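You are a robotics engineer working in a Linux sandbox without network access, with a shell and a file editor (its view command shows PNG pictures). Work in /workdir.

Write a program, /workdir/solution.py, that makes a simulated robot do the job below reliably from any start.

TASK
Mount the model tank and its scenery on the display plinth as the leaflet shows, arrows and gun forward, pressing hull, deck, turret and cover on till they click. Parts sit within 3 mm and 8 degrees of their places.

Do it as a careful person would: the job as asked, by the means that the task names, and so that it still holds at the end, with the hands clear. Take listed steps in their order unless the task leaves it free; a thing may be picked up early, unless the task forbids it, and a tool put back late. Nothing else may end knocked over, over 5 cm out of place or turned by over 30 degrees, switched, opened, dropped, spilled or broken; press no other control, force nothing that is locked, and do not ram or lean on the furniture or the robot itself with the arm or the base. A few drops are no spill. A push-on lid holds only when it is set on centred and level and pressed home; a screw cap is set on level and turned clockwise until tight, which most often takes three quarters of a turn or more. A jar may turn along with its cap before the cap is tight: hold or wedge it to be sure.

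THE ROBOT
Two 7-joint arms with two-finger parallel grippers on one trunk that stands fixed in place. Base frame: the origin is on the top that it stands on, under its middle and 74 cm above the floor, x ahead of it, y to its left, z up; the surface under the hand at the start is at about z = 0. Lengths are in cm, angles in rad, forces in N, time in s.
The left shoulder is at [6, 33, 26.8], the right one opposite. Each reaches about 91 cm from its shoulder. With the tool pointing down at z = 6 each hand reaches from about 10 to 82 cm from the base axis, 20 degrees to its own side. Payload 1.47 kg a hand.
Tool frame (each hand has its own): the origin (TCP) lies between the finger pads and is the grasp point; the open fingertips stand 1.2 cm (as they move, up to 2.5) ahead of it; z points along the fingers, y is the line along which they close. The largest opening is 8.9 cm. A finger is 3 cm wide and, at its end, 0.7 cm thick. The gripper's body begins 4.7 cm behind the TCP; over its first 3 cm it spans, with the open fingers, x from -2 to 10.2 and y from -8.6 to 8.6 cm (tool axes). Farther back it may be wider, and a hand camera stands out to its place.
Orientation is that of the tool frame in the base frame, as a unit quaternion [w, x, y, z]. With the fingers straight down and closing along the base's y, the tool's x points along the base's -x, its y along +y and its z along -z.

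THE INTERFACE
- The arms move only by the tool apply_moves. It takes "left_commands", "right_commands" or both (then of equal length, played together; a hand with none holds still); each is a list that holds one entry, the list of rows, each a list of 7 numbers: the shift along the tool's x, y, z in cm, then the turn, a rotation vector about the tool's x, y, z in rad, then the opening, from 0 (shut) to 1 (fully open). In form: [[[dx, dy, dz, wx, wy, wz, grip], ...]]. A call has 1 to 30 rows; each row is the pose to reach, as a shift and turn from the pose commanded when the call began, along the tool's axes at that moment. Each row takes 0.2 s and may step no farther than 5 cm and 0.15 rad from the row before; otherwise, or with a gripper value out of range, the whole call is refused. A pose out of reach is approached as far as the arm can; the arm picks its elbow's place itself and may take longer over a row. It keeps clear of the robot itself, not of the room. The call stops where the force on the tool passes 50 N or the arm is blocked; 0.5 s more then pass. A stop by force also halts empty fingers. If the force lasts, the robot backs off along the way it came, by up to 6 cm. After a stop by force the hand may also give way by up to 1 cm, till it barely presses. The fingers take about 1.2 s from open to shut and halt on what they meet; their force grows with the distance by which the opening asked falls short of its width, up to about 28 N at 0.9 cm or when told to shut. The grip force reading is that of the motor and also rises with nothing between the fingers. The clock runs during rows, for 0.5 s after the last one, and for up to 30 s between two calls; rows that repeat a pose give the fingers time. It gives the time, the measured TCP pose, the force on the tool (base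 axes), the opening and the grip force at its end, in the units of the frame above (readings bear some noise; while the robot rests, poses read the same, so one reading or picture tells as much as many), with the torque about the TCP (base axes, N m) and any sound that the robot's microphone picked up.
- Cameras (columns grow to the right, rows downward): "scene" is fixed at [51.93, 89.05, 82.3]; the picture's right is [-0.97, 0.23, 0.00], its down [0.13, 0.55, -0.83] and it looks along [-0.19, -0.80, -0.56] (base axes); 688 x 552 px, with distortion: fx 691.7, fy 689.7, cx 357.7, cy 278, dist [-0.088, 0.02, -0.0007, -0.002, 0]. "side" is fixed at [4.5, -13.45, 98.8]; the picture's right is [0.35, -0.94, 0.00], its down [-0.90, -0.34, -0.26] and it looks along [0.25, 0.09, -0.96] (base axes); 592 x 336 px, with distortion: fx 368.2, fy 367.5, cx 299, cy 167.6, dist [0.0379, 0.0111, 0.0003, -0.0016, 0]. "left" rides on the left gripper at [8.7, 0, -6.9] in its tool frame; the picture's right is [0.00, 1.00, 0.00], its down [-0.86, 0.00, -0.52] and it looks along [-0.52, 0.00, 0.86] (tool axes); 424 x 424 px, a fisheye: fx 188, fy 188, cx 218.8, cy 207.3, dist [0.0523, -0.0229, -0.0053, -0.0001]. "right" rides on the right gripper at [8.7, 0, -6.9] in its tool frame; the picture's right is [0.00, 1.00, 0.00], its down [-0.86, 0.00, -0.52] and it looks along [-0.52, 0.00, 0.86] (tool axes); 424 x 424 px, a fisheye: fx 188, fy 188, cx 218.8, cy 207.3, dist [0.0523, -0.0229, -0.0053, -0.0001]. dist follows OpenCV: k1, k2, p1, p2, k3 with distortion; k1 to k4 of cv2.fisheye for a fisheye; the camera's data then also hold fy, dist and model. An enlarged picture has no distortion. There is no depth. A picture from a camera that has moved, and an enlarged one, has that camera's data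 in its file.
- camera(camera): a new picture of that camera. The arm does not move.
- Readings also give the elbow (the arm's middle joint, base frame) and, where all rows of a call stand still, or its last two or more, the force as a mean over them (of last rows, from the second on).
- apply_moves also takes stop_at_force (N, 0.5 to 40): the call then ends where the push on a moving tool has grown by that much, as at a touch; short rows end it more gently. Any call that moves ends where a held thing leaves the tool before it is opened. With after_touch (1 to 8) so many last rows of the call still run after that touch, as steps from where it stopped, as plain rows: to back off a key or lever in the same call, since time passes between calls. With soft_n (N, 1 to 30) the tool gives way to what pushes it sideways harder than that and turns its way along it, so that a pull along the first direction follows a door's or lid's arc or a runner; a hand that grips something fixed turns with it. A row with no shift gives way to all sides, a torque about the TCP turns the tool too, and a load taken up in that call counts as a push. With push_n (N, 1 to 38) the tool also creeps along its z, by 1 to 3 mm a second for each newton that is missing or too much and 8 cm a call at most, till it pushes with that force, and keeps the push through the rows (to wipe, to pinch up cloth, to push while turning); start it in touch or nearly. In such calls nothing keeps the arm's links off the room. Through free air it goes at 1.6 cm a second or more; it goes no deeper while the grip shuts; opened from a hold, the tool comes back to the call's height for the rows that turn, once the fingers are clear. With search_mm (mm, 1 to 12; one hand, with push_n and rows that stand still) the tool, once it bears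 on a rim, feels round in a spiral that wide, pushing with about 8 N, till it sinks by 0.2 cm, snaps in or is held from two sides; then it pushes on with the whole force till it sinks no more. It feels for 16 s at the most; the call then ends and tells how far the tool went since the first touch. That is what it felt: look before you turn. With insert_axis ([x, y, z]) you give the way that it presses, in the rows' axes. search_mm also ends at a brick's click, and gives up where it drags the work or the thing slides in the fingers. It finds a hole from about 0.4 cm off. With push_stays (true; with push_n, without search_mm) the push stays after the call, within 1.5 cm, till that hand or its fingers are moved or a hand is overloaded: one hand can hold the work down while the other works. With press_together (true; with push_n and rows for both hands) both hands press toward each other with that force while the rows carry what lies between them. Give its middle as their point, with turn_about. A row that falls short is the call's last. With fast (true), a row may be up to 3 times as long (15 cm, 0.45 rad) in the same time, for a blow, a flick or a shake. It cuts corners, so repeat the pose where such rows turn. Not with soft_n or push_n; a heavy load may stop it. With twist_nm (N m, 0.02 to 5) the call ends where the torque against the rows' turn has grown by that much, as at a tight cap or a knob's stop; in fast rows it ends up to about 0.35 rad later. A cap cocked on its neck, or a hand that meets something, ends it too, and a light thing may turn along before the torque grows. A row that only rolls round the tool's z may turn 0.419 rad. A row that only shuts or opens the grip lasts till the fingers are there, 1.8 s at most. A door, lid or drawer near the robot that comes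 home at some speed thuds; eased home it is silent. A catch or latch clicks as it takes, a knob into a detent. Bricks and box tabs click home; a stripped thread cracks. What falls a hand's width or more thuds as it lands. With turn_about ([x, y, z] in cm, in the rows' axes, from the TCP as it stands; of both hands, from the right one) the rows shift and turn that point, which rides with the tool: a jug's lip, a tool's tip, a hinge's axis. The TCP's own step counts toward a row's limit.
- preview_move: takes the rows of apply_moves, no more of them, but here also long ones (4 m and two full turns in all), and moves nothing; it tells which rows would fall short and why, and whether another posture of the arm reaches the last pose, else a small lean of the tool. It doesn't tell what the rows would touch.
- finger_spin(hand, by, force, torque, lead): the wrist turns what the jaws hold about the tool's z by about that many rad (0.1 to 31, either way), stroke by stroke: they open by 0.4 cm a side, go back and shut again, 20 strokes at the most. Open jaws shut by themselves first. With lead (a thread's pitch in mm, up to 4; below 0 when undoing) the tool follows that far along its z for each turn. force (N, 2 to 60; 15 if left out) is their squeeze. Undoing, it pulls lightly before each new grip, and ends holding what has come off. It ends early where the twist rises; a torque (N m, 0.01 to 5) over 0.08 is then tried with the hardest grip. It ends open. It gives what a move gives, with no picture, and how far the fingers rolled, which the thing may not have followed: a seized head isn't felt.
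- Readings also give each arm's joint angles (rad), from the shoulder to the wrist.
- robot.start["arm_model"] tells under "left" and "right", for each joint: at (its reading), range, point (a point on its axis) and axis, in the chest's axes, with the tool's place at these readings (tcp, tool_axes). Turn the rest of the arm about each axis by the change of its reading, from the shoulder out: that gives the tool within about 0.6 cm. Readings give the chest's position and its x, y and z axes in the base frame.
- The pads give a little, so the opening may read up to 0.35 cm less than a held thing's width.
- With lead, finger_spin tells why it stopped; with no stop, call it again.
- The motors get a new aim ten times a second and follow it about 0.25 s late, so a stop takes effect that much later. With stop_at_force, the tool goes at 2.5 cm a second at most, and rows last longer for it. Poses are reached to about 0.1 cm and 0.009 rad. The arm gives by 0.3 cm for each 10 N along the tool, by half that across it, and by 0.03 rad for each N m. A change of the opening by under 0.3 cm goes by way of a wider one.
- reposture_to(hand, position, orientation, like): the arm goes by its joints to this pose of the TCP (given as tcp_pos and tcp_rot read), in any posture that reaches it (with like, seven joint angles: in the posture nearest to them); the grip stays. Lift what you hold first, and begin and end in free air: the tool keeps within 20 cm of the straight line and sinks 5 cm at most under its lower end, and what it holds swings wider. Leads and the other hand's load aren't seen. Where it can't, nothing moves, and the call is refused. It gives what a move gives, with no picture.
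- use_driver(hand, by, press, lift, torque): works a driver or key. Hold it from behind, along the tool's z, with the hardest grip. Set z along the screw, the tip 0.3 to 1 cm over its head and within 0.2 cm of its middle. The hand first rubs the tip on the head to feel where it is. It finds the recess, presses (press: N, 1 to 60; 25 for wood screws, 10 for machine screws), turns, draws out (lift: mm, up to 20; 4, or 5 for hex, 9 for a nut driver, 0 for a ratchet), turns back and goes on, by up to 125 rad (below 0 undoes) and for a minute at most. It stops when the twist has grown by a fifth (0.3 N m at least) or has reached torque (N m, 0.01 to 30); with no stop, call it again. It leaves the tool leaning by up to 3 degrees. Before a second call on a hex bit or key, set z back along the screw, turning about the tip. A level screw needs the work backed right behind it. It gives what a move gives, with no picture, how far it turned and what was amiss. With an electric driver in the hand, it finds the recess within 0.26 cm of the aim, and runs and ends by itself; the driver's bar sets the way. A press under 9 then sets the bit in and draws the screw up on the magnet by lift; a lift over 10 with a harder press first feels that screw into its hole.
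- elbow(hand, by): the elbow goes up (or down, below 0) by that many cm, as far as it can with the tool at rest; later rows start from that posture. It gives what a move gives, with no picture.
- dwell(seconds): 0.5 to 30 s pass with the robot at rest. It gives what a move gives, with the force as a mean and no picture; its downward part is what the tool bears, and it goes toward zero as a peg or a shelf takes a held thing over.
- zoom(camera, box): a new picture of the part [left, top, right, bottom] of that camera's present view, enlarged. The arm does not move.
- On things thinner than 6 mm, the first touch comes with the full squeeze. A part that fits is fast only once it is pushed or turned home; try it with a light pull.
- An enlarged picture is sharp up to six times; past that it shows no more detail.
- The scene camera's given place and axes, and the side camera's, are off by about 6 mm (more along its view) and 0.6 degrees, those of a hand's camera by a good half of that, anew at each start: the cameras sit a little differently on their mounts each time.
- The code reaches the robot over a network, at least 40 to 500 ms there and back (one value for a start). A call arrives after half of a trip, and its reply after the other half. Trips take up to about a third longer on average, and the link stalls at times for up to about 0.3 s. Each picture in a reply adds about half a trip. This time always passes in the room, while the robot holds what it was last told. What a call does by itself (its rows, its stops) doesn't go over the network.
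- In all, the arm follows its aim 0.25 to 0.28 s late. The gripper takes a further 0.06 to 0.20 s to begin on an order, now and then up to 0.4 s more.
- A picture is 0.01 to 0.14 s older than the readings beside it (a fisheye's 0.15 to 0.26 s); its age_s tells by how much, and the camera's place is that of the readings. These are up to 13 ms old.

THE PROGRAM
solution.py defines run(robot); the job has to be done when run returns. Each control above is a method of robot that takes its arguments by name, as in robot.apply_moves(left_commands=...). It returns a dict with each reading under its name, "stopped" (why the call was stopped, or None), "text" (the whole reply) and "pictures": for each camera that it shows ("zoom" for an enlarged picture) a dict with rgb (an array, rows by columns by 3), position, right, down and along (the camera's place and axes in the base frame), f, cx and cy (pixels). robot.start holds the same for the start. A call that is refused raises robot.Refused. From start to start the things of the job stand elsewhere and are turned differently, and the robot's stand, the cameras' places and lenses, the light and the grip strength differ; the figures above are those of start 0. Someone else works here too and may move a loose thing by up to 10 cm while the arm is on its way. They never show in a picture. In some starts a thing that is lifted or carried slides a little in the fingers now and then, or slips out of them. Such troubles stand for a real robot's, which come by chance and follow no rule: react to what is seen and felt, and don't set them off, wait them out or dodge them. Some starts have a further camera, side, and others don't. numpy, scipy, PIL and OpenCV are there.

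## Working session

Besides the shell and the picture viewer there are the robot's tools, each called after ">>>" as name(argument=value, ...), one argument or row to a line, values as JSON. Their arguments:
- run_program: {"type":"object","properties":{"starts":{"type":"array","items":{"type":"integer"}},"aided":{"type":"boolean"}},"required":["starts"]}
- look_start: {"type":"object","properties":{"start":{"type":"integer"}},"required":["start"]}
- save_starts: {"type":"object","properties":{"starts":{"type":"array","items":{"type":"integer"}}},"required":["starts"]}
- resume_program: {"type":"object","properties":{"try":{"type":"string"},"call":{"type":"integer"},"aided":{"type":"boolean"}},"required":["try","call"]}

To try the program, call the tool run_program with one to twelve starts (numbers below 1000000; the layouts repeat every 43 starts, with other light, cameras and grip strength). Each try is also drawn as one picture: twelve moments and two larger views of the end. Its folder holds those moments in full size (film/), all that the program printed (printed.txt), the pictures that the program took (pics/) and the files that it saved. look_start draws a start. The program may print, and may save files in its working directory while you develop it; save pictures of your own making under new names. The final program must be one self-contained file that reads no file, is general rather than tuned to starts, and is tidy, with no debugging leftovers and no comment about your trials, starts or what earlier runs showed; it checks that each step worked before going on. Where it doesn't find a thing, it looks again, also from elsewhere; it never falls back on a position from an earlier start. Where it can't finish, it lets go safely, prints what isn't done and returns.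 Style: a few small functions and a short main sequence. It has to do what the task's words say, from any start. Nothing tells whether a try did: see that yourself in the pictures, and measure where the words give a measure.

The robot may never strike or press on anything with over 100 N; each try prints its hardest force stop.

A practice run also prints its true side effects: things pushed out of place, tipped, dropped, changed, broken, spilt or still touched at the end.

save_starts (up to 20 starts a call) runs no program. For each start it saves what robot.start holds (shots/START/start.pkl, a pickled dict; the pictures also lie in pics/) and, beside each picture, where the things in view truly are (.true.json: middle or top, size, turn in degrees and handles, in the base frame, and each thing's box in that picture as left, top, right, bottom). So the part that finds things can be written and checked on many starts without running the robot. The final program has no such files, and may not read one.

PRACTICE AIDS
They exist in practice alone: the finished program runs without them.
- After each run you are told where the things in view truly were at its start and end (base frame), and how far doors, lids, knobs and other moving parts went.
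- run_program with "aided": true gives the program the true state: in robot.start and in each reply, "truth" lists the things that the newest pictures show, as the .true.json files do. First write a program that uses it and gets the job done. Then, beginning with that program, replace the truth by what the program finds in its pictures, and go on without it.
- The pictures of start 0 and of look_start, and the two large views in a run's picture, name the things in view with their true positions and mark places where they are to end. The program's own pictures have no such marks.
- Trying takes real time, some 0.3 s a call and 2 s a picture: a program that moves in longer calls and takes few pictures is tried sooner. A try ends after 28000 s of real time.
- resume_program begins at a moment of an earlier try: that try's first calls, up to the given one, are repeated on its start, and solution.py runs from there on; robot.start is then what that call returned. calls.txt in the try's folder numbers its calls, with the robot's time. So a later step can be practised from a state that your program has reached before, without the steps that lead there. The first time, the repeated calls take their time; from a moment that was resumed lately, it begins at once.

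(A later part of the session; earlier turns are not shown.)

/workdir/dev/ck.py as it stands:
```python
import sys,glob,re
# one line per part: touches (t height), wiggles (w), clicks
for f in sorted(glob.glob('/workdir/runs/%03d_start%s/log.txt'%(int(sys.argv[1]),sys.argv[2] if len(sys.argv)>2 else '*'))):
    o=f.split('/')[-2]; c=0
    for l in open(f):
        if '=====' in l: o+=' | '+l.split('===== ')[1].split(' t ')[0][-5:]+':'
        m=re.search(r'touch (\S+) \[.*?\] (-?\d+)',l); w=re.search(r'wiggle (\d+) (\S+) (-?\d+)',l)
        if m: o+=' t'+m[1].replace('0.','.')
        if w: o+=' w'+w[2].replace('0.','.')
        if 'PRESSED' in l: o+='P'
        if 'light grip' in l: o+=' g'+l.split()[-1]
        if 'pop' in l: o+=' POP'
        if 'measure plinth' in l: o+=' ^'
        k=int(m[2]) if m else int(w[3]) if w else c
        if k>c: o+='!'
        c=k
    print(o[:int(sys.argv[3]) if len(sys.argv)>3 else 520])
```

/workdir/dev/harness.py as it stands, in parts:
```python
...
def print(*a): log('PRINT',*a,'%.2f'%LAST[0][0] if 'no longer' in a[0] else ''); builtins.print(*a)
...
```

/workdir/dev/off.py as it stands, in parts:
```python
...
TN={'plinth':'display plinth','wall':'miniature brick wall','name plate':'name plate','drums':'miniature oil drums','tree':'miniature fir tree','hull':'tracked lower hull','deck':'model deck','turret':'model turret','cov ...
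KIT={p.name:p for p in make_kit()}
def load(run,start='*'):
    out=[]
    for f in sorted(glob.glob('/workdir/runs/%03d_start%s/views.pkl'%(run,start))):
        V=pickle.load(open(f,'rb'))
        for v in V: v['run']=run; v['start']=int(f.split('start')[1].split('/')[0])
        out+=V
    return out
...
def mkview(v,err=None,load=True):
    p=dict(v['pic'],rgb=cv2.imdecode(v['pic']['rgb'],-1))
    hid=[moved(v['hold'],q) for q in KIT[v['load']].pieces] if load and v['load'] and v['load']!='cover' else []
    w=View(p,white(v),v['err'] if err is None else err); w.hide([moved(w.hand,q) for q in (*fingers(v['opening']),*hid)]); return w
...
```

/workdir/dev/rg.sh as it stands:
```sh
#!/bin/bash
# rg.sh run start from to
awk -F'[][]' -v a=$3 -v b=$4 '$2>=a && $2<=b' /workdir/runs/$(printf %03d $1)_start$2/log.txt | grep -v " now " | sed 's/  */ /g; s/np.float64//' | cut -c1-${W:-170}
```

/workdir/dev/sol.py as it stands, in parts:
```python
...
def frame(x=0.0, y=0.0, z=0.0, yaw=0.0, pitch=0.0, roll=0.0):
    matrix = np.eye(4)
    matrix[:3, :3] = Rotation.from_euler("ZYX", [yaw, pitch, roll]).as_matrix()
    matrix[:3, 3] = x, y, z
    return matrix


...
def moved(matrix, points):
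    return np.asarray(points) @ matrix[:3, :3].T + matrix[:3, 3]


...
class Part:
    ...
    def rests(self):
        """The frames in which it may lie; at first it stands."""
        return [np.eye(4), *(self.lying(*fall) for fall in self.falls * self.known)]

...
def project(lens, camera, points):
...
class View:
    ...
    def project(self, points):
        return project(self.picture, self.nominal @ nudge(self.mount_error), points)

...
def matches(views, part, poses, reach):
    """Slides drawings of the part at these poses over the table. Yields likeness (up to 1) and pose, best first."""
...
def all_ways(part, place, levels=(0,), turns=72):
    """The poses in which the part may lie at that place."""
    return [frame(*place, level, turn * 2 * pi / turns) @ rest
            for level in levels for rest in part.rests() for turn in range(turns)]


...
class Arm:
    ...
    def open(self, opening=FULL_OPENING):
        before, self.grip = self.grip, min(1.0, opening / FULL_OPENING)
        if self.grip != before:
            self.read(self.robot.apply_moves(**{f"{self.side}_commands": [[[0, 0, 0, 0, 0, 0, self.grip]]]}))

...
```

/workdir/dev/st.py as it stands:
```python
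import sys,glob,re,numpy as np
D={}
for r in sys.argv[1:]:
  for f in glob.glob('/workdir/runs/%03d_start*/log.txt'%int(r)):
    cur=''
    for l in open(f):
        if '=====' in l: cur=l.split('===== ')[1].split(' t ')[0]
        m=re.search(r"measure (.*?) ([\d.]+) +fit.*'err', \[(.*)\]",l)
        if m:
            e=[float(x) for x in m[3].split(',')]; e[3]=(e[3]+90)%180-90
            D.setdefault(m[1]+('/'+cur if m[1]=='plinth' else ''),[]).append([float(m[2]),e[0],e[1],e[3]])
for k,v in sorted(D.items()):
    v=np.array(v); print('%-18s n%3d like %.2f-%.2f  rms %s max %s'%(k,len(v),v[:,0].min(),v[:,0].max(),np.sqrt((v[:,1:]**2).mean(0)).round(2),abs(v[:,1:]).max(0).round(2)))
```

```bash
cd /workdir/dev; ./rg.sh 47 81 178 262; echo; ./rg.sh 47 77 185 260; grep -n "" ../runs/047_start81/calls.txt | sed -n '235,262p' | cut -c1-200
```

```text
[178] DROP cover 5
[179] PRINT Setback: the cover slipped out of the fingers. 
[188] inspect cover [35. -1.] 0.73 ([39.19, 1.24, 0.0, -150.0], 'lying', ([36.7, 0.1, 2.9], 119.0, 90, [0.0, 5.8]))
[188] choose 9 None
[189] choose 9 ('right', [37.55, 0.29, 5.72, 2.09, 0.0], [41.07, -35.36, 5.72, -1.57, 0.0], (0.8))
[191] measure cover 0.77 fit moved 0.33 ([38.5, 0.94, 0.0, -151.24], 'lying', ([36.7, 0.1, 2.9], 119.0, 90, [0.0, 5.8]))
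[194] measure cover 0.82 fit moved 0.13 ([38.34, 1.27, 0.0, -151.23], 'lying', ([36.7, 0.1, 2.9], 119.0, 90, [0.0, 5.8]))
[198] MOVED clear display cover [36.8, 0.1, 2.9] 119.0 -> [36.6, 0.1, 3.8] 119.0 90
[199] picked w 5.77 17.0 5.22
[203] touch -0.02 [-0.5, -0.5, 0.3] 3 ('off', [-34.2, -15.6, -1.0, -180.0], 'tilt', 90)
[205] put_down [ 38.17 -35.36 2.9 90. 0. 90. ] ([41.1, -35.1, 2.9], -90.0, 90, [0.0, 5.8])
[214] inspect cover [ 60. -31.] 0.53 LOW ([61.44, -35.14, 0.0, -115.0], 'lying', ([41.1, -35.1, 2.9], -90.0, 90, [0.0, 5.8]))
[218] inspect cover [ 40. -32.] 0.79 ([39.06, -35.36, 0.0, -0.0], 'lying', ([41.1, -35.1, 2.9], -90.0, 90, [0.0, 5.8]))
[219] choose 9 ('right', [37.36, -35.36, 8.23, -0.0, 0.0], [30.76, -35.36, 3.23, -0.0, 0.0], (0.0))
[221] measure cover 0.77 fit moved 0.49 ([39.19, -35.42, 0.0, 0.27], 'lying', ([41.1, -35.1, 2.9], -90.0, 90, [0.0, 5.8]))
[224] touch 1.52 [-0.4, -0.4, 0.0] 3 ('off', [-34.2, -15.5, -1.0, -180.0], 'tilt', 90)
[225] MOVED clear display cover [41.1, -35.1, 2.9] -90.0 -> [40.3, -35.1, 2.9] -90.0 90
[226] DRAGGED [ 31.46 -35.36 -2.1 ] ([40.3, -35.1, 2.9], -90.0, 90, [0.0, 5.8])
[233] inspect cover [ 40. -32.] 0.82 ([38.27, -35.22, 0.0, -0.0], 'lying', ([40.3, -35.1, 2.9], -90.0, 90, [0.0, 5.8]))
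[234] choose 9 ('right', [36.57, -31.26, 8.23, -0.0, 0.0], [29.97, -31.26, 3.23, -0.0, 0.0], (0.2))
[236] measure cover 0.72 fit moved 0.13 ([38.44, -34.9, 0.0, 0.17], 'lying', ([40.3, -35.1, 2.9], -90.0, 90, [0.0, 5.8]))
[239] touch 1.49 [0.8, -0.9, 0.4] 3 ('off', [-34.2, -14.8, -1.0, -180.0], 'tilt', 90)
[240] MOVED clear display cover [40.4, -35.1, 2.9] -90.0 -> [40.2, -35.1, 2.9] -90.0 90
[241] DRAGGED [ 30.67 -35.22 -2.1 ] ([40.2, -35.1, 2.9], -90.0, 90, [0.0, 5.8])
[248] inspect cover [ 39. -33.] 0.81 ([38.22, -35.28, 0.0, -0.0], 'lying', ([40.2, -35.1, 2.9], -90.0, 90, [0.0, 5.8]))
[249] choose 9 ('right', [36.52, -39.24, 8.23, -0.0, 0.0], [29.92, -39.24, 3.23, -0.0, 0.0], (0.2))
[251] measure cover 0.74 fit moved 0.35 ([38.3, -35.2, 0.0, 0.31], 'lying', ([40.2, -35.1, 2.9], -90.0, 90, [0.0, 5.8]))
[254] touch 1.50 [0.0, 0.3, 0.7] 3 ('off', [-34.2, -14.6, -1.0, -180.0], 'tilt', 90)
[255] right [ 30.06 -39.28 2.45] F [0.1, 0.5, 0.1] w 0.01 stopped in row 28 (right hand): the force on the tool passed its limit 
[256] DRAGGED [ 30.62 -35.28 -2.1 ] ([40.2, -35.1, 2.9], -90.0, 90, [0.0, 5.8])

[186] DONE deck ('off', [-0.03, 0.0, 0.03, 0.0], 'tilt', 0)
[186] ===== turret t 438.0
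[187] preview right row 9 (row 9: the arm would meet the robot's body; short by 2.2 cm and 0.0 rad; a
[187] choose 9 ('right', [19.42, -19.5, 3.18, -1.05, 0.21], [29.22, -2.73, 7.08, 0.25, 0.21], (2.5))
[189] measure turret 0.91 fit moved 0.05 ('err', [0.08, 0.01, 0.0, -0.04])
[192] measure turret 0.89 fit moved 0.04 ('err', [0.04, 0.0, 0.0, -0.19])
[196] MOVED model turret [17.5, -17.1, 0.7] -58.0 -> [17.4, -17.0, 1.5] -58.0 0
[197] picked w 3.45 17.5 2.9
[199] measure plinth 0.77 fit moved 0.15 ('err', [0.06, -0.05, 0.0, 0.23])
[202] MOVED model turret [26.4, -3.4, 5.9] 15.0 -> [26.5, -3.6, 4.7] 19.0 0
[203] touch 0.46 [0.3, -0.7, -0.1] 3 ('off', [0.03, -0.02, 0.0, 5.0], 'tilt', 0)
[207] DONE turret ('off', [0.03, -0.02, 0.0, 5.0], 'tilt', 0)
[207] ===== cover t 476.5
[208] choose 9 ('right', [39.46, 10.09, 5.12, -0.09, 0.0], [28.67, -2.93, 6.12, 0.25, 0.0], (0.2))
[210] measure cover 0.52 fit moved 0.29 ('err', [0.33, -0.0, 0.0, 179.8])
[213] measure cover 0.50 fit moved 0.03 ('err', [0.11, 0.01, 0.0, 179.82])
[215] MOVED clear display cover [39.2, 10.0, 2.9] -5.0 -> [39.2, 10.2, 2.9] -5.0 0
[217] MOVED clear display cover [39.2, 10.2, 2.9] -5.0 -> [39.3, 10.1, 3.6] -5.0 0
[218] picked w 5.78 26.2 5.23
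[219] MOVED miniature fir tree [46.9, 17.8, 2.1] 150.0 -> [50.6, 61.6, 0.8] 125.0 99
[220] MOVED miniature fir tree [50.6, 61.6, 0.8] 125.0 -> [48.8, 62.8, 0.8] -12.0 99
[220] DROP cover 4
[221] PRINT Setback: the cover slipped out of the fingers. 
[230] inspect cover [41. 15.] 0.86 ([39.27, 15.27, 0.0, 85.0], 'lying', ([39.6, 17.1, 2.9], -6.0, 90, [0.0, 5.8]))
[230] choose 9 None
[231] choose 9 ('right', [39.44, 17.16, 5.72, -0.09, -0.0], [33.23, -19.02, 5.72, -0.79, -0.0], (0.8))
[233] measure cover 0.61 fit moved 0.09 ([39.58, 15.08, 0.0, 84.24], 'lying', ([39.6, 17.1, 2.9], -6.0, 90, [0.0, 5.8]))
[236] measure cover 0.67 fit moved 0.21 ([39.58, 15.08, 0.0, 84.23], 'lying', ([39.6, 17.1, 2.9], -6.0, 90, [0.0, 5.8]))
[240] MOVED clear display cover [39.6, 17.0, 2.9] -6.0 -> [39.6, 17.0, 3.8] -6.0 90
[241] picked w 5.77 25.8 5.22
[243] WARN guard [-0.17 -0.16 0.87] 3 F [0.0, -0.5, 0.6]
[244] MOVED clear display cover [33.0, -19.0, 4.8] -45.0 -> [33.2, -19.5, 4.5] -45.0 86
[245] MOVED clear display cover [33.2, -19.5, 4.5] -45.0 -> [33.4, -19.4, 4.5] -45.0 90
[245] put_down [ 31.18 -21.07 2.9 135. 0. 90. ] ([33.4, -19.4, 4.5], -45.0, 90, [0.0, 9.0])
[254] inspect cover [ 54. -15.] 0.33 LOW ([51.01, -17.57, 0.0, 180.0], 'lying', ([33.4, -19.4, 4.5], -45.0, 90, [0.0, 9.0]))
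[258] inspect cover [ 31. -19.] 0.65 LOW ([32.11, -21.12, 0.0, 45.0], 'lying', ([33.4, -19.4, 4.5], -45.0, 90, [0.0, 9.0]))
[259] choose 9 ('right', [30.91, -22.32, 8.23, 0.79, 0.0], [26.25, -26.99, 3.23, 0.79, 0.0], (0.1))
[260] MOVED name plate [31.5, -15.6, 0.9] -39.0 -> [32.7, -13.4, 0.4] -44.0 90
[260] MOVED clear display cover [33.4, -19.4, 4.5] -45.0 -> [34.3, -18.4, 3.5] -49.0 90
235:235 495.5 s zoom
236:236 497.1 s apply_moves
237:237 498.9 s apply_moves
238:238 501.9 s apply_moves
239:239 508.2 s apply_moves
240:240 510.4 s apply_moves
241:241 512.6 s apply_moves
242:242 518.3 s apply_moves
243:243 518.6 s camera
244:244 522.7 s apply_moves
245:245 522.9 s zoom
246:246 526.9 s apply_moves
247:247 527.3 s zoom
248:248 531.8 s apply_moves
249:249 532.0 s preview_move
250:250 537.8 s apply_moves
251:251 538.0 s zoom
252:252 539.7 s apply_moves
253:253 541.5 s apply_moves
254:254 545.4 s apply_moves
255:255 551.8 s apply_moves
256:256 553.9 s apply_moves
257:257 556.1 s apply_moves
258:258 561.9 s apply_moves
259:259 562.1 s camera
260:260 566.2 s apply_moves
261:261 566.4 s zoom
262:262 569.3 s apply_moves
```

```bash
cd /workdir/runs; for p in hull deck turret; do echo $p $(grep -h "DONE $p" 04[0-7]*/log.txt | sed "s/.*\[.*, \(.*\)\], 'tilt.*/\1/" | sort -n | uniq -c | tr '\n' ';' | tr -s ' '); done; sed -n '197,207p' 047_start77/calls.txt; grep -h "light grip" 04[0-7]*/log.txt | awk '{print int($4)}' | sort -n | uniq -c | tr '\n' ';'; echo; grep -E "MOVED (model turret|model deck|tracked|clear)" 04[0-7]*/log.txt -A1 | grep -B1 -E "touch|light" | grep MOVED | cut -c1-170 | head -30
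```

```text
hull 2 -1.0; 14 -0.0; 18 0.0; 3 1.0;
deck 15 -0.0; 19 0.0; 3 1.0;
turret 3 -1.0; 12 -0.0; 16 0.0; 3 1.0; 1 5.0;
197 427.4 s apply_moves
198 433.7 s apply_moves
199 435.0 s apply_moves
200 436.3 s apply_moves
201 438.0 s apply_moves
202 438.2 s zoom
203 439.4 s apply_moves
204 439.6 s preview_move
205 439.8 s preview_move
206 443.7 s apply_moves
207 443.9 s zoom
      1 0;      7 2;     30 3;     40 4;     24 5;     32 6;      4 7;      3 22;      1 27;
044_start13/log.txt:[237] MOVED tracked lower hull [18.5, 2.4, 3.8] 165.0 -> [18.3, 2.4, 2.8] 165.0 0
044_start13/log.txt:[260] MOVED model deck [18.4, 2.3, 5.0] 165.0 -> [18.4, 2.3, 3.8] 165.0 0
044_start13/log.txt:[283] MOVED model turret [21.4, 1.6, 5.9] 165.0 -> [21.3, 1.5, 4.6] 165.0 0
044_start13/log.txt:[305] MOVED clear display cover [18.8, 2.3, 5.7] 166.0 -> [18.8, 2.2, 4.3] 166.0 2
044_start13/log.txt:[309] MOVED clear display cover [18.8, 2.3, 4.3] 165.0 -> [18.7, 2.2, 3.9] 166.0 0
044_start4/log.txt:[157] MOVED tracked lower hull [28.6, -9.4, 4.0] -86.0 -> [28.8, -9.4, 2.8] -86.0 0
044_start4/log.txt:[257] MOVED model deck [28.9, -9.5, 4.9] -86.0 -> [29.0, -9.5, 4.0] -86.0 0
045_start1/log.txt:[385] MOVED tracked lower hull [14.6, -11.0, 3.8] 155.0 -> [14.6, -11.1, 2.7] 155.0 0
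045_start1/log.txt:[408] MOVED model deck [14.6, -11.0, 5.1] 155.0 -> [14.6, -11.1, 3.8] 155.0 0
045_start1/log.txt:[508] MOVED model turret [17.4, -12.4, 6.0] 155.0 -> [17.4, -12.4, 4.6] 155.0 0
045_start1/log.txt:[531] MOVED clear display cover [15.3, -11.4, 4.2] 155.0 -> [15.3, -11.4, 3.9] 155.0 0
045_start11/log.txt:[274] MOVED tracked lower hull [20.6, -3.2, 3.8] 149.0 -> [20.7, -3.3, 2.8] 149.0 0
045_start11/log.txt:[326] MOVED model deck [20.7, -3.3, 5.0] 148.0 -> [20.7, -3.3, 3.8] 149.0 0
045_start11/log.txt:[348] MOVED model turret [23.3, -4.9, 5.9] 149.0 -> [23.3, -4.9, 4.6] 149.0 0
045_start11/log.txt:[401] MOVED clear display cover [21.2, -3.7, 4.2] -32.0 -> [21.3, -3.7, 3.9] -32.0 0
045_start16/log.txt:[302] MOVED tracked lower hull [17.4, -11.0, 3.9] 171.0 -> [17.4, -11.0, 2.8] 171.0 0
045_start16/log.txt:[366] MOVED model deck [17.3, -11.1, 5.0] 170.0 -> [17.3, -11.0, 3.8] 170.0 0
045_start16/log.txt:[657] MOVED model turret [20.3, -11.5, 5.6] 170.0 -> [20.3, -11.5, 4.6] 170.0 0
045_start16/log.txt:[679] MOVED clear display cover [18.3, -11.1, 5.6] 170.0 -> [18.2, -11.2, 4.2] 170.0 2
045_start18/log.txt:[180] MOVED tracked lower hull [28.5, -6.2, 4.0] 166.0 -> [28.5, -6.1, 2.9] 166.0 0
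045_start18/log.txt:[205] MOVED model deck [28.4, -6.2, 5.0] 167.0 -> [28.5, -6.2, 3.8] 167.0 0
045_start18/log.txt:[227] MOVED model turret [31.6, -7.0, 6.0] 166.0 -> [31.5, -7.0, 4.6] 166.0 0
045_start18/log.txt:[249] MOVED clear display cover [29.5, -6.5, 5.7] 167.0 -> [29.5, -6.5, 4.7] 167.0 0
045_start20/log.txt:[178] MOVED tracked lower hull [24.5, -8.2, 3.9] -91.0 -> [24.5, -8.2, 2.7] -91.0 0
045_start20/log.txt:[200] MOVED model deck [24.5, -8.2, 5.0] -91.0 -> [24.5, -8.2, 3.8] -91.0 0
045_start20/log.txt:[222] MOVED model turret [24.6, -5.1, 6.0] -92.0 -> [24.6, -5.2, 4.6] -92.0 0
045_start20/log.txt:[245] MOVED clear display cover [24.4, -7.4, 4.1] 89.0 -> [24.4, -7.5, 3.9] 88.0 0
045_start22/log.txt:[178] MOVED tracked lower hull [27.6, -4.3, 3.8] -85.0 -> [27.5, -4.2, 2.9] -85.0 0
045_start22/log.txt:[210] MOVED model deck [27.8, -4.2, 4.9] -85.0 -> [27.7, -4.2, 3.9] -85.0 0
045_start22/log.txt:[233] MOVED model turret [27.5, -1.2, 5.9] -85.0 -> [27.4, -1.2, 4.6] -85.0 0
```

```bash
cd /workdir/dev; ./rg.sh 47 12 205 232; echo; ./rg.sh 47 34 148 160; echo; grep -B6 -A3 "light grip 0\|light grip 2[0-9]" ../runs/04[4-7]*/log.txt | cut -c9-170 | head -60
```

```text
[205] MOVED model deck [32.6, -26.9, 4.7] -89.0 -> [32.5, -27.0, 3.8] -89.0 0
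[205] touch 0.18 [-0.3, -0.1, 0.6] 2 ('off', [-0.05, -0.01, 0.03, 0.0], 'tilt', 0)
[209] DONE deck ('off', [-0.05, -0.01, 0.03, 0.0], 'tilt', 0)
[209] ===== turret t 441.5
[210] choose 9 ('right', [26.67, -41.54, 2.92, -0.26, 0.0], [32.62, -26.78, 6.82, 1.59, 0.0], (1.1))
[212] measure turret 0.91 fit moved 0.07 ('err', [-0.13, -0.07, 0.0, -0.06])
[215] measure turret 0.83 fit moved 0.06 ('err', [-0.09, -0.02, 0.0, 0.12])
[219] MOVED model turret [29.6, -42.4, 0.7] 163.0 -> [29.5, -42.3, 1.4] 163.0 0
[220] picked w 3.45 17.0 2.9
[222] measure plinth 0.65 fit moved 0.01 ('err', [-0.06, 0.1, 0.0, -0.03])
[223] SLID turret [-0.03 -0.21 0.01 1. ] hand tilt 0.00 z 10.4 tilt 1
[225] light grip 4.8
[226] MOVED model turret [32.4, -23.9, 5.9] -89.0 -> [32.4, -24.0, 4.6] -89.0 0
[226] touch 0.00 [0.1, 0.4, -0.6] 3 ('off', [0.07, 0.04, 0.0, 0.0], 'tilt', 0)
[230] DONE turret ('off', [0.07, 0.04, 0.0, 0.0], 'tilt', 0)
[230] ===== cover t 482.4
[231] choose 9 ('right', [34.75, -8.57, 5.12, 0.09, 0.0], [32.6, -26.14, 6.12, 1.59, 0.0], (0.2))

[148] MOVED model deck [29.8, -26.7, 0.5] -91.0 -> [29.8, -26.7, 1.2] -91.0 0
[149] picked w 3.96 14.8 3.41
[150] SLID deck [-0.1 0.01 0.28 2. ] hand tilt 0.00 z 10.3 tilt 2
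[151] measure plinth 0.65 fit moved 0.09 ('err', [0.01, -0.04, 0.0, 0.35])
[154] light grip 3.4
[155] MOVED model deck [29.3, -2.8, 4.7] 14.0 -> [29.3, -2.8, 3.9] 14.0 1
[155] touch 0.36 [-0.6, -0.1, 0.9] 1 ('off', [-0.03, 0.0, 0.03, 0.0], 'tilt', 1)
[156] right [29.37 -2.67 6.71] F [-0.4, 0.0, 0.8] w 3.81 stopped in row 14 (right hand): the held thing left the tool; the comm HEARD snap 
[156] wiggle 18 0.49 2
[160] DONE deck ('off', [-0.03, 0.0, 0.03, 0.0], 'tilt', 0)
[160] ===== turret t 402.6

045_start16/log.txt-[651] picked w 3.42 17.5 2.87
045_start16/log.txt-[652] SLID turret [0.02 0.03 0.3  0.  ] hand tilt 0.00 z 10.0 tilt 0
045_start16/log.txt-[653] measure plinth 0.85 fit moved 0.13 ('err', [-0.05, 0.13, 0.0, 0.28])
045_start16/log.txt-[656] light grip 4.3
045_start16/log.txt-[657] MOVED model turret [20.3, -11.5, 5.6] 170.0 -> [20.3, -11.5, 4.6] 170.0 0
045_start16/log.txt-[657]    touch 0.29 [0.1, -0.1, 1.4] 2 ('off', [0.05, -0.09, 0.0, -0.0], 'tilt', 0)
045_start16/log.txt:[658] light grip 0.2
045_start16/log.txt-[661] now ([20.3, -11.5, 4.6], 170.0, 0, [3.9, 5.3])
045_start16/log.txt-[662] DONE turret ('off', [0.05, -0.09, 0.0, -0.0], 'tilt', 0)
045_start16/log.txt-[662] ===== cover t 1230.1

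045_start5/log.txt-[494] MOVED display plinth [30.5, -9.7, 1.2] 40.0 -> [30.7, -10.3, 1.2] 41.0 0
045_start5/log.txt-[494]    wiggle 28 0.31 1
045_start5/log.txt-[495]    touch 0.30 [0.4, -0.3, 0.5] 1 ('off', [0.03, 0.56, 0.03, -1.0], 'tilt', 16)
045_start5/log.txt-[496] MOVED model deck [31.0, -9.3, 4.3] 40.0 -> [31.0, -9.3, 4.0] 40.0 6
045_start5/log.txt-[499]    touch 0.45 [0.6, -0.1, 1.8] 1 ('off', [0.11, 0.49, 0.33, -1.0], 'tilt', 0)
045_start5/log.txt-[501] PRESSED deck 1 ('off', [0.11, 0.49, 0.03, -1.0], 'tilt', 6)
045_start5/log.txt:[503] light grip 27.2
045_start5/log.txt-[507] measure plinth 0.72 fit moved 0.15 ('err', [-0.01, -0.09, 0.0, -0.07])
045_start5/log.txt-[510] light grip 6.8
045_start5/log.txt-[511] MOVED model deck [31.2, -9.6, 5.0] 41.0 -> [31.3, -9.8, 3.9] 41.0 5

047_start28/log.txt-[343]    wiggle 18 0.27 3
047_start28/log.txt-[344]    touch 0.25 [0.7, 0.7, 0.1] 3 ('off', [-0.41, 0.04, 0.0, -0.0], 'tilt', 2)
047_start28/log.txt-[345]    wiggle 28 0.11 3
047_start28/log.txt-[346]    touch 0.11 [-0.3, 0.6, -0.7] 3 ('off', [-0.54, -0.02, 0.0, -0.0], 'tilt', 2)
047_start28/log.txt-[350]    touch 0.45 [0.4, 0.0, 0.9] 3 ('off', [-0.41, 0.04, 0.0, -0.0], 'tilt', 2)
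047_start28/log.txt-[352] PRESSED cover 3 ('off', [-0.41, 0.04, 0.0, -0.0], 'tilt', 2)
047_start28/log.txt:[354] light grip 22.8
047_start28/log.txt-[358] measure plinth 0.72 fit moved 0.05 ('err', [-0.07, -0.11, 0.0, 0.34])
047_start28/log.txt-[361] light grip 3.3
047_start28/log.txt-[362] MOVED clear display cover [26.3, -7.5, 5.6] 21.0 -> [26.2, -7.4, 4.3] 21.0 2

047_start28/log.txt-[363]    wiggle 18 0.22 3
047_start28/log.txt-[364]    touch 0.17 [0.2, 0.2, -0.6] 3 ('off', [-0.41, 0.05, 0.1, 0.0], 'tilt', 2)
047_start28/log.txt-[365]    wiggle 28 -0.10 3
047_start28/log.txt-[366]    touch -0.15 [0.1, 0.6, 0.1] 3 ('off', [-0.5, 0.08, 0.0, -0.0], 'tilt', 2)
047_start28/log.txt-[370]    touch 0.55 [-0.2, -0.3, 2.2] 3 ('off', [-0.41, 0.04, 0.0, -0.0], 'tilt', 2)
047_start28/log.txt-[372] PRESSED cover 3 ('off', [-0.41, 0.04, 0.0, -0.0], 'tilt', 2)
047_start28/log.txt:[374] light grip 22.2
047_start28/log.txt-[378] measure plinth 0.72 fit moved 0.03 ('err', [-0.14, -0.05, 0.0, 0.12])
047_start28/log.txt-[381] light grip 5.3
047_start28/log.txt-[382] MOVED clear display cover [26.4, -7.4, 5.8] 20.0 -> [26.3, -7.4, 4.3] 20.0 2

047_start28/log.txt-[384]    wiggle 18 0.20 3
047_start28/log.txt-[385]    touch 0.20 [-0.2, 0.4, 0.9] 3 ('off', [-0.28, 0.1, 0.0, -0.0], 'tilt', 2)
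047_start28/log.txt-[386]    wiggle 28 0.14 3
047_start28/log.txt-[387]    touch 0.13 [-0.9, 0.3, 0.2] 3 ('off', [-0.32, 0.01, 0.0, -0.0], 'tilt', 2)
047_start28/log.txt-[391]    touch 0.56 [0.1, 0.5, 0.8] 3 ('off', [-0.22, -0.03, 0.0, -0.0], 'tilt', 2)
047_start28/log.txt-[393] PRESSED cover 3 ('off', [-0.22, -0.03, 0.0, -0.0], 'tilt', 2)
047_start28/log.txt:[395] light grip 22.6
047_start28/log.txt-[397] PRINT Setback: the cover did not go into its seat. 
047_start28/log.txt-[401]    touch 0.15 [-0.5, -0.1, 0.1] 3 ('off', [16.45, 12.74, -1.0, 50.0], 'tilt', 2)
047_start28/log.txt-[402] MOVED clear display cover [37.7, 10.3, 3.3] 70.0 -> [37.7, 10.4, 2.9] 70.0 0
```

```bash
cd /workdir/dev; python3 st.py 45 46 47; ./rg.sh 47 28 315 347; python3 ck.py 47 '*' 700
```

```text
cover              n 95 like 0.44-0.87  rms [0.16 0.1  0.46] max [0.46 0.23 1.38]
deck               n106 like 0.72-0.98  rms [0.09 0.07 0.36] max [0.38 0.19 0.87]
drums              n 65 like 0.87-0.97  rms [0.1  0.08 0.32] max [0.22 0.23 0.94]
hull               n111 like 0.86-0.96  rms [0.14 0.06 0.37] max [0.46 0.15 2.05]
name plate         n 52 like 0.86-0.96  rms [0.11 0.08 0.32] max [0.24 0.21 0.66]
plinth/cover       n 59 like 0.59-0.97  rms [0.05 0.07 0.35] max [0.14 0.14 0.62]
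plinth/deck        n 49 like 0.62-0.96  rms [0.05 0.08 0.29] max [0.13 0.18 0.55]
plinth/drums       n 33 like 0.64-0.95  rms [0.71 0.07 0.29] max [4.07 0.16 0.57]
plinth/hull        n 51 like 0.63-0.96  rms [0.07 0.08 0.34] max [0.12 0.16 0.57]
plinth/name plate  n 27 like 0.74-0.96  rms [0.07 0.08 0.3 ] max [0.15 0.17 0.56]
plinth/tree        n 42 like 0.83-0.95  rms [0.06 0.09 0.33] max [0.17 0.19 0.89]
plinth/turret      n 50 like 0.59-0.95  rms [0.06 0.07 0.3 ] max [0.12 0.19 0.55]
plinth/wall        n 26 like 0.58-0.95  rms [0.06 0.08 0.28] max [0.14 0.2  0.49]
tree               n 63 like 0.79-0.98  rms [ 0.09  0.07 48.21] max [ 0.41  0.19 89.25]
turret             n 98 like 0.80-0.95  rms [0.07 0.05 0.28] max [0.21 0.12 0.77]
wall               n 61 like 0.73-0.89  rms [0.09 0.07 0.36] max [0.24 0.13 0.92]
[315] DROP cover 4
[316] PRINT Setback: the cover slipped out of the fingers. 
[325] inspect cover [38. 10.] 0.82 ('err', [-0.13, -0.15, 0.0, -1.0])
[326] choose 9 ('right', [37.79, 10.12, 5.12, 1.22, 0.0], [26.55, -7.44, 6.12, 0.35, 0.0], (0.1))
[328] measure cover 0.69 fit moved 0.26 ('err', [-0.19, 0.01, 0.0, -0.64])
[331] measure cover 0.57 fit moved 0.14 ('err', [0.16, -0.01, 0.0, -0.61])
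[335] MOVED clear display cover [37.7, 10.3, 2.9] 71.0 -> [37.6, 10.3, 3.6] 71.0 0
[336] picked w 5.79 13.9 5.24
[338] measure plinth 0.72 fit moved 0.03 ('err', [-0.08, -0.01, 0.0, 0.27])
[341] light grip 5.0
[342] MOVED clear display cover [26.2, -7.5, 5.7] 21.0 -> [26.1, -7.4, 4.3] 20.0 2
[342] touch 0.30 [-0.5, -0.9, 0.3] 3 ('off', [-0.28, 0.1, 0.0, -0.0], 'tilt', 2)
[343] MOVED clear display cover [26.1, -7.4, 4.3] 20.0 -> [26.1, -7.6, 4.3] 20.0 2
[343] wiggle 18 0.27 3
[344] touch 0.25 [0.7, 0.7, 0.1] 3 ('off', [-0.41, 0.04, 0.0, -0.0], 'tilt', 2)
[345] wiggle 28 0.11 3
[346] touch 0.11 [-0.3, 0.6, -0.7] 3 ('off', [-0.54, -0.02, 0.0, -0.0], 'tilt', 2)
047_start12 | wall: ^ t.49 t.41 w.01 t.01 | plate: ^ t.49 t.39 w-.01 t-.01 | drums: ^ t.58 t.49 w.12 t.12 | tree: ^ t.47 t.46 w-.04 t-.03 | hull: ^ ^ g7.0 t.84 w.71 t.71 w.42! | deck: ^ g5.3 t.18! | urret: ^ g4.8 t.00! | cover: ^ g7.0 t.05 w.05 t-.09!
047_start13 | wall: ^ t.65 t.55 w.14 t.13 | plate: ^ t.59 t.55 w.10 t.10 | drums: ^ t.50 t.49 w.42 t.00 | tree: ^ t.43 t.47 w-.03 t-.03 | hull: ^ t.36 ^ g3.9 t.24! | deck: ^ g5.8 t.12 w-.03! | urret: ^ g3.5 t-.02! | cover: ^ g3.6 t-.06!
047_start27 | hull: ^ g5.6 t-.06! | deck: t.15 ^ g6.9 t-.07! | urret: ^ g4.9 t.26 w-.06! | cover: ^ g7.1 t-.03!
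047_start28 | hull: t.64 ^ g5.4 t.14 w-.12! | deck: ^ g4.8 t-.00! | urret: t.85 t.03 t.16 t.01 ^ g5.8 t.28 w-.06! | cover: ^ g5.0 t.30 w.27 t.25 w.11 t.11 t.45P g22.8 ^ g3.3 t.31 w.22 t.17 w-.10 t-.15 t.55P g22.2 ^ g5.3 t.23 w.20 t.20 w.14 t.13 t.56P g22.6 t.15 ^ g5.0 t.10 w.10 t.09 w-.14!
047_start33 | wall: ^ t.51 t.44 w-.03 t-.02 | plate: ^ t.48 t.47 w-.06 t-.06 | drums: ^ t-.00 ^ t.46 t.41 w-.03 t-.04 | tree: ^ t.44 t.39 w-.05 t-.02 | hull: ^ ^ g3.1 t.11 w.01! | deck: ^ g6.3 t.02! | urret: ^ g3.9 t-.06! | cover: ^ g6.7 t-.05!
047_start34 | hull: t.61 ^ g4.6 t-.01! | deck: ^ g3.4 t.36 w.49! | urret: t-.01 t.11 ^ g4.2 t-.06! | cover: t1.42 t.78 t1.75 t1.58 t1.59 t1.88 t1.48! t1.57 t1.52 t1.53! t1.51
047_start36 | wall: ^ t.55 t.42 w.01 t.01 | plate: ^ t.54 t.51 w.00 t-.02 | drums: ^ t.39 t.29 w-.11 t-.11 | tree: ^ t.01 t.06 ^ t.52 t.53 w.02 t.03 | hull: ^ ^ g3.2 t.50 w.18! | deck: ^ ^ g4.8 t.42 w.38 t.30! | urret: ^ g2.4 t.02! | cover: ^ g5.0 t.67 w.06 t-.08!
047_start38 | hull: ^ g4.1 t.14! | deck: ^ g3.6 t-.12! | urret: t.08 t-.01 ^ g4.5 t.34 w-.01! | cover: ^ g3.9 t-.04!
047_start70 | hull: t.91 ^ g5.4 t.12 w-.03! | deck: t.16 t-.00 t.23 ^ g5.6 t.13 w-.04! | urret: ^ g3.9 t-.01! | cover: ^ g3.6 t-.02!
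047_start71 | hull: t.02 ^ g4.2 t-.11! | deck: ^ g6.3 t-.01 | urret: t.84 t-.01 t.08 ^ g4.2 t.00! | cover: ^ g4.3 t.75 w.10 t.10 w-.21!
047_start77 | hull: t.65 t-.24 ^ g6.3 t-.04! | deck: ^ g6.8 t-.01! | urret: ^ t.46! | cover: t2.07 t-.03 t1.52 t1.49 t1.51 t1.49 t1.49 t1.54 t1.49 t1.46 t1.47
047_start81 | hull: ^ g7.0 t-.01! | deck: ^ g6.3 t.09 w-.05! | urret: ^ g6.4 t.39 w-.03! | cover: t-.02 t1.52 t1.49 t1.50 t1.48 t1.50 t1.52 t1.52 t1.49 t1.53 t1.51 t1.48 t1.50
```

```bash
cd /workdir/dev; grep -l "cover46\|coverup" *.py; ls -t *.py | head -12; cat off.py; for f in $(grep -l "coverup" *.py); do echo "--- $f"; cat $f; done; nproc
```

```text
q5.py
q6.py
q7.py
q8.py
q9.py
sol.py
q1.py
mode.py
drop.py
harness.py
tr.py
q7.py
q9.py
q8.py
sol_old.py
q6.py
q5.py
import sys,pickle,glob; sys.path.insert(0,'/workdir/dev')
from sol import *
np.set_printoptions(precision=3,suppress=True,linewidth=200)
TN={'plinth':'display plinth','wall':'miniature brick wall','name plate':'name plate','drums':'miniature oil drums','tree':'miniature fir tree','hull':'tracked lower hull','deck':'model deck','turret':'model turret','cover':'clear display cover'}
KIT={p.name:p for p in make_kit()}
def load(run,start='*'):
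    out=[]
    for f in sorted(glob.glob('/workdir/runs/%03d_start%s/views.pkl'%(run,start))):
        V=pickle.load(open(f,'rb'))
        for v in V: v['run']=run; v['start']=int(f.split('start')[1].split('/')[0])
        out+=V
    return out
WH={}
def white(v):
    k=v['run'],v['start'],v['side']
    if k not in WH: WH[k]=np.median(cv2.imread('/workdir/runs/%03d_start%d/pics/000_%s.png'%k)[-55:-25,180:260,::-1],axis=(0,1))
    return WH[k]
def mkview(v,err=None,load=True):
    p=dict(v['pic'],rgb=cv2.imdecode(v['pic']['rgb'],-1))
    hid=[moved(v['hold'],q) for q in KIT[v['load']].pieces] if load and v['load'] and v['load']!='cover' else []
    w=View(p,white(v),v['err'] if err is None else err); w.hide([moved(w.hand,q) for q in (*fingers(v['opening']),*hid)]); return w
def true_pose(v,name):
    t=v['truth'].get(TN[name])
    if t is None: return None
    return frame(*t['centre'][:2],t['foot_top_z'][0] if t['foot_top_z'][0]>.3 else 0,np.radians(t['yaw']))@frame({'hull':.08,'turret':2.9}.get(name,0))
def brief(T): return np.r_[T[:3,3],np.degrees(Rotation.from_matrix(T[:3,:3]).as_euler('ZYX'))].round(3)
def draw(view,items=(),text='',sc=1.0,gain=1.2):
    im=cv2.resize(np.clip(view.rgb[...,::-1]*170*gain,0,255).astype(np.uint8),None,fx=sc,fy=sc,interpolation=cv2.INTER_CUBIC if sc>1 else cv2.INTER_AREA)
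    for part,pose in items:
        pts,n=outline(view,part,pose)
        for q in view.project(moved(pose,pts))[::2]: cv2.circle(im,tuple(np.round(((q+.5)*sc-.5)*16).astype(int).tolist()),10,(255,0,255),-1,cv2.LINE_AA,4)
    cv2.putText(im,text,(3,13),0,.45,(0,255,255))
    return im
def sheet(ims,cols,out='/workdir/dev/t.png'):
    ims=list(ims); h=max(i.shape[0] for i in ims); w=max(i.shape[1] for i in ims)
    ims=[cv2.copyMakeBorder(i,0,h-i.shape[0],0,w-i.shape[1],0) for i in ims]
    while len(ims)%cols: ims.append(ims[0]*0)
    cv2.imwrite(out,np.vstack([np.hstack(ims[i:i+cols]) for i in range(0,len(ims),cols)]))
--- q6.py
from off import *
import os
C=KIT['cover']
if not os.path.exists('coverup.pkl'):
    D=[]
    for f in sorted(glob.glob('/workdir/runs/0[34]*/views.pkl')):
        r=int(f.split('/')[-2][:3]); s=int(f.split('start')[1].split('/')[0])
        if r<33 or any(v['start']==s for v in D): continue
        for v in load(r,s):
            t=v['truth'].get(TN['cover'])
            if not t or t['tilt']>2 or t['foot_top_z'][0]>.3 or 'stack' not in v: continue
            st=v['stack']; p=true_pose(v,'cover')
            if v['pic'].get('model')=='fisheye':
                if v['call']<18: v['kind']='sweep'; D.append(v)
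            elif 'inspect' in st and v['call']<70:
                w=mkview(v); px=w.project(moved(p,C.pieces[0]))
                if (px>20).all() and (px<404).all() and norm(px.mean(0)-212)<50: v['kind']='inspect'; D.append(v)
            elif v['tag']=='cover' and 'measure' in st and ('pick' in st or 'approach' in st): v['kind']='measure'; D.append(v)
    pickle.dump(D,open('coverup.pkl','wb'))
D=pickle.load(open('coverup.pkl','rb')); out={}
for v in D:
    if v['kind']=='sweep': continue
    w=mkview(v); p=true_pose(v,'cover'); s=cv2.GaussianBlur(signature(w.rgb),(0,0),1.5); m=w.mask([moved(p,C.points)])>0; ok=w.hidden==0
    out.setdefault(v['kind'],[]).append([np.median(s[~m&ok,1]),np.median(s[m&ok,1])-np.median(s[~m&ok,1]),np.subtract(*np.percentile(s[~m&ok,1],[50,16])),np.percentile(s[ok,1],60)-np.median(s[~m&ok,1])])
for k,o in out.items(): print(k,len(o),'\n',np.percentile(o,[0,5,50,95,100],axis=0).T)
print(len({v['start'] for v in D}),len(D))
--- q7.py
from off import *
import sol,sol_old
from multiprocessing import Pool
D=pickle.load(open('coverup.pkl','rb'))
def e(T,p): b=brief(inv(T)@p)[[0,1,3]]; b[2]=(b[2]+90)%180-90; return b
def one(s):
    out=[]
    for M in (sol,):
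        C=M.make_kit()[-1]; V=[v for v in D if v['start']==s]; o={'measure':[],'inspect':[],'sweep':[]}
        best=[0,0,0]
        for v in V:
            T=true_pose(v,'cover')
            if v['kind']=='measure':
                l,p=next(M.matches([mkview(v)],C,[shifted(T,0,0,t) for t in np.radians(range(-8,9,2))],(2.5,2.5))); o['measure'].append([l,*e(T,p)])
            if v['kind']=='sweep':
                for l,p in islice(M.sweep(mkview(v),C),2):
                    d=norm((p-T)[:2,3])
                    if d<3 and l>best[0]: best[0],best[2]=l,d
                    if d>=11: best[1]=max(best[1],l)
        if best[0]: o['sweep'].append([*best,best[0]-best[1]])
        I=[v for v in V if v['kind']=='inspect'][:2]
        if len(I)==2:
            T=true_pose(I[0],'cover'); C.known=True; l,p=next(M.matches([mkview(v,np.zeros(6)) for v in I],C,M.all_ways(C,T[:2,3]+.5),(2,2))); o['inspect'].append([l,*e(T,p)])
        out.append(o)
    return out
R=Pool(2).map(one,sorted({v['start'] for v in D}))
for k in ('sweep','inspect','measure'):
    for i in (0,):
        a=np.array([x for r in R for x in r[i][k]]); print(k,i,len(a),*np.percentile(a,[0,10,50,100],axis=0).T.round(2))
2
```

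```bash
cd /workdir/dev; cat > r1.py <<'E'
from off import *
import os
from multiprocessing import Pool
C=KIT['cover']; C.known=True; C.falls=((0,90),(0,180),(90,0))
if not os.path.exists('cpairs.pkl'):
    P=[]
    for r in (46,47):
        for f in sorted(glob.glob('/workdir/runs/%03d_*/views.pkl'%r)):
            s=int(f.split('start')[1].split('/')[0]); V=[v for v in load(r,s) if v['tag']=='cover' and 'inspect' in v['stack']]; seen=set()
            for a,b in zip(V[::2],V[1::2]):
                t=b['truth'][TN['cover']]; px=mkview(a).project(np.array(t['centre']))
                key=(round(t['centre'][0]/3),round(t['centre'][1]/3),t['tilt'])
                if norm(px-212)<90 and key not in seen: P.append((a,b)); seen.add(key)
    pickle.dump(P,open('cpairs.pkl','wb'))
P=pickle.load(open('cpairs.pkl','rb'))
def one(ab):
    t=ab[1]['truth'][TN['cover']]; W=[mkview(v) for v in ab]; o=[]
    for rest,flip in [(0,0),(1,0),(1,pi),(2,0)]:
        R=C.rests()[rest]; R=frame(*-moved(R,(0,0,2.9))[:2])@R
        o.append(next(matches(W,C,[frame(*t['centre'][:2],0,np.radians(t['yaw']+d)+flip)@R for d in (-5,-2.5,0,2.5,5)],(5,5)))[0])
    l,p=next(matches(W,C,all_ways(C,t['centre'][:2]),(5,5)))
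    return ab[0]['run'],ab[0]['start'],ab[0]['call'],t['centre'],t['yaw'],t['tilt'],np.round(o,2),'best %.2f'%l,p[2,:3].round(),(moved(p,(0,0,2.9))-t['centre']).round(1)
for r in Pool(2).map(one,P): print(*r)
E
time python3 r1.py
```

```text
46 27 524 [31.7, -22.0, 2.9] -154.0 90 [0.69 0.82 0.6  0.7 ] best 0.78 [0. 1. 0.] [ 0.  -0.3  0. ]
46 28 370 [40.4, 6.4, 3.8] 44.0 90 [0.66 0.77 0.52 0.59] best 0.78 [0. 1. 0.] [ 0.5  0.1 -0.9]
46 32 352 [39.7, 22.3, 2.9] 165.0 0 [0.85 0.68 0.69 0.57] best 0.85 [0. 0. 1.] [ 0.2  0.  -0. ]
46 32 382 [40.0, 6.9, 2.9] -173.0 0 [0.87 0.68 0.73 0.57] best 0.83 [0. 0. 1.] [0. 0. 0.]
46 33 376 [29.7, 10.5, 2.9] -2.0 0 [0.85 0.7  0.65 0.53] best 0.82 [0. 0. 1.] [ 0.  -0.2  0. ]
46 34 508 [35.3, 9.9, 2.9] 21.0 90 [0.61 0.59 0.79 0.67] best 0.76 [0. 1. 0.] [ 0.4 -0.1  0. ]
46 36 523 [39.3, 19.3, 2.9] -56.0 0 [0.84 0.65 0.68 0.57] best 0.83 [0. 0. 1.] [ 0.2  0.  -0. ]
46 36 582 [26.7, 14.9, 2.9] -6.0 90 [0.67 0.63 0.81 0.7 ] best 0.77 [0. 1. 0.] [-0.2 -0.2  0. ]
46 37 345 [26.7, 7.9, 2.9] 173.0 0 [0.75 0.59 0.58 0.54] best 0.69 [0. 0. 1.] [0. 0. 0.]
46 38 320 [44.8, 1.2, 2.9] 92.0 90 [0.7  0.84 0.62 0.67] best 0.82 [0. 1. 0.] [-0.2 -0.   0. ]
46 39 274 [18.4, -3.6, 2.9] -174.0 0 [0.63 0.52 0.45 0.46] best 0.61 [0. 0. 1.] [0.2 0.  0. ]
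46 40 291 [30.4, 15.0, 2.9] 174.0 0 [0.81 0.6  0.68 0.5 ] best 0.79 [0. 0. 1.] [0. 0. 0.]
46 41 352 [21.1, 11.3, 2.9] -162.0 0 [0.77 0.63 0.6  0.49] best 0.74 [0. 0. 1.] [ 0.  0. -0.]
47 27 222 [34.3, -23.0, 2.9] -168.0 0 [0.75 0.61 0.64 0.54] best 0.73 [0. 0. 1.] [0. 0. 0.]
47 28 300 [44.8, 20.5, 2.9] 84.0 0 [0.89 0.75 0.7  0.59] best 0.89 [0. 0. 1.] [ 0.2  0.  -0. ]
47 28 323 [37.7, 10.3, 2.9] 71.0 0 [0.84 0.66 0.64 0.5 ] best 0.83 [0. 0. 1.] [ 0.2  0.  -0. ]
47 34 331 [32.7, 12.4, 2.9] 0.0 180 [0.57 0.69 0.67 0.84] best 0.82 [ 0.  0. -1.] [0.2 0.  0. ]
47 34 437 [32.3, -18.4, 3.3] -45.0 171 [0.52 0.6  0.61 0.75] best 0.78 [ 0.  0. -1.] [-0.2 -0.2 -0.4]
47 34 452 [29.1, -21.8, 2.9] -42.0 90 [0.67 0.6  0.86 0.69] best 0.80 [0. 1. 0.] [-0.2 -0.2  0. ]
47 34 477 [33.2, -18.8, 3.4] -45.0 87 [0.64 0.52 0.74 0.63] best 0.69 [0. 1. 0.] [-0.1 -0.1 -0.5]
47 34 497 [33.2, -18.9, 3.3] -45.0 81 [0.59 0.57 0.63 0.69] best 0.69 [ 0.  0. -1.] [-0.4  0.  -0.4]
47 34 512 [33.3, -18.5, 3.3] -44.0 82 [0.64 0.56 0.7  0.69] best 0.71 [0. 1. 0.] [-0.3 -0.7 -0.4]
47 34 554 [34.4, -18.2, 2.9] -45.0 90 [0.64 0.53 0.82 0.69] best 0.81 [0. 1. 0.] [-0.1 -0.1  0. ]
47 38 242 [39.6, 0.4, 2.9] 106.0 0 [0.88 0.72 0.69 0.56] best 0.88 [0. 0. 1.] [ 0.2 -0.2  0. ]
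47 70 313 [30.6, -14.5, 2.9] -162.0 0 [0.83 0.66 0.68 0.55] best 0.78 [0. 0. 1.] [ 0.2  0.  -0. ]
47 71 288 [32.9, 6.9, 2.9] 37.0 0 [0.73 0.6  0.56 0.47] best 0.68 [0. 0. 1.] [0.2 0.  0. ]
47 77 256 [33.4, -19.4, 4.5] -45.0 90 [0.58 0.5  0.68 0.58] best 0.65 [0. 1. 0.] [ 0.1 -0.3 -1.6]
47 77 271 [34.2, -18.5, 3.4] -48.0 82 [0.6  0.53 0.62 0.61] best 0.59 [ 0.  0. -1.] [-0.4 -0.2 -0.5]
47 77 336 [34.8, -18.2, 3.5] -48.0 90 [0.59 0.47 0.68 0.55] best 0.67 [0. 1. 0.] [-0.2  0.2 -0.6]
47 77 359 [33.0, -26.8, 2.9] -45.0 90 [0.68 0.57 0.86 0.69] best 0.83 [0. 1. 0.] [ 0.1 -0.3  0. ]
47 77 451 [31.5, -28.5, 2.9] -45.0 90 [0.68 0.57 0.82 0.71] best 0.80 [0. 1. 0.] [-0.1 -0.3  0. ]
47 81 186 [36.7, 0.1, 2.9] 119.0 90 [0.65 0.63 0.81 0.69] best 0.79 [0. 1. 0.] [ 0.4 -0.1  0. ]
47 81 216 [41.1, -35.1, 2.9] -90.0 90 [0.6  0.55 0.77 0.61] best 0.77 [0. 1. 0.] [-0.2  0.   0. ]
47 81 246 [40.2, -35.1, 2.9] -90.0 90 [0.64 0.58 0.8  0.63] best 0.77 [0. 1. 0.] [-0.2  0.   0. ]
47 81 403 [36.4, -35.0, 2.9] -89.0 90 [0.66 0.61 0.82 0.64] best 0.78 [0. 1. 0.] [-0.4  0.   0. ]
real	1m18.371s
user	2m12.393s
sys	0m0.796s
```

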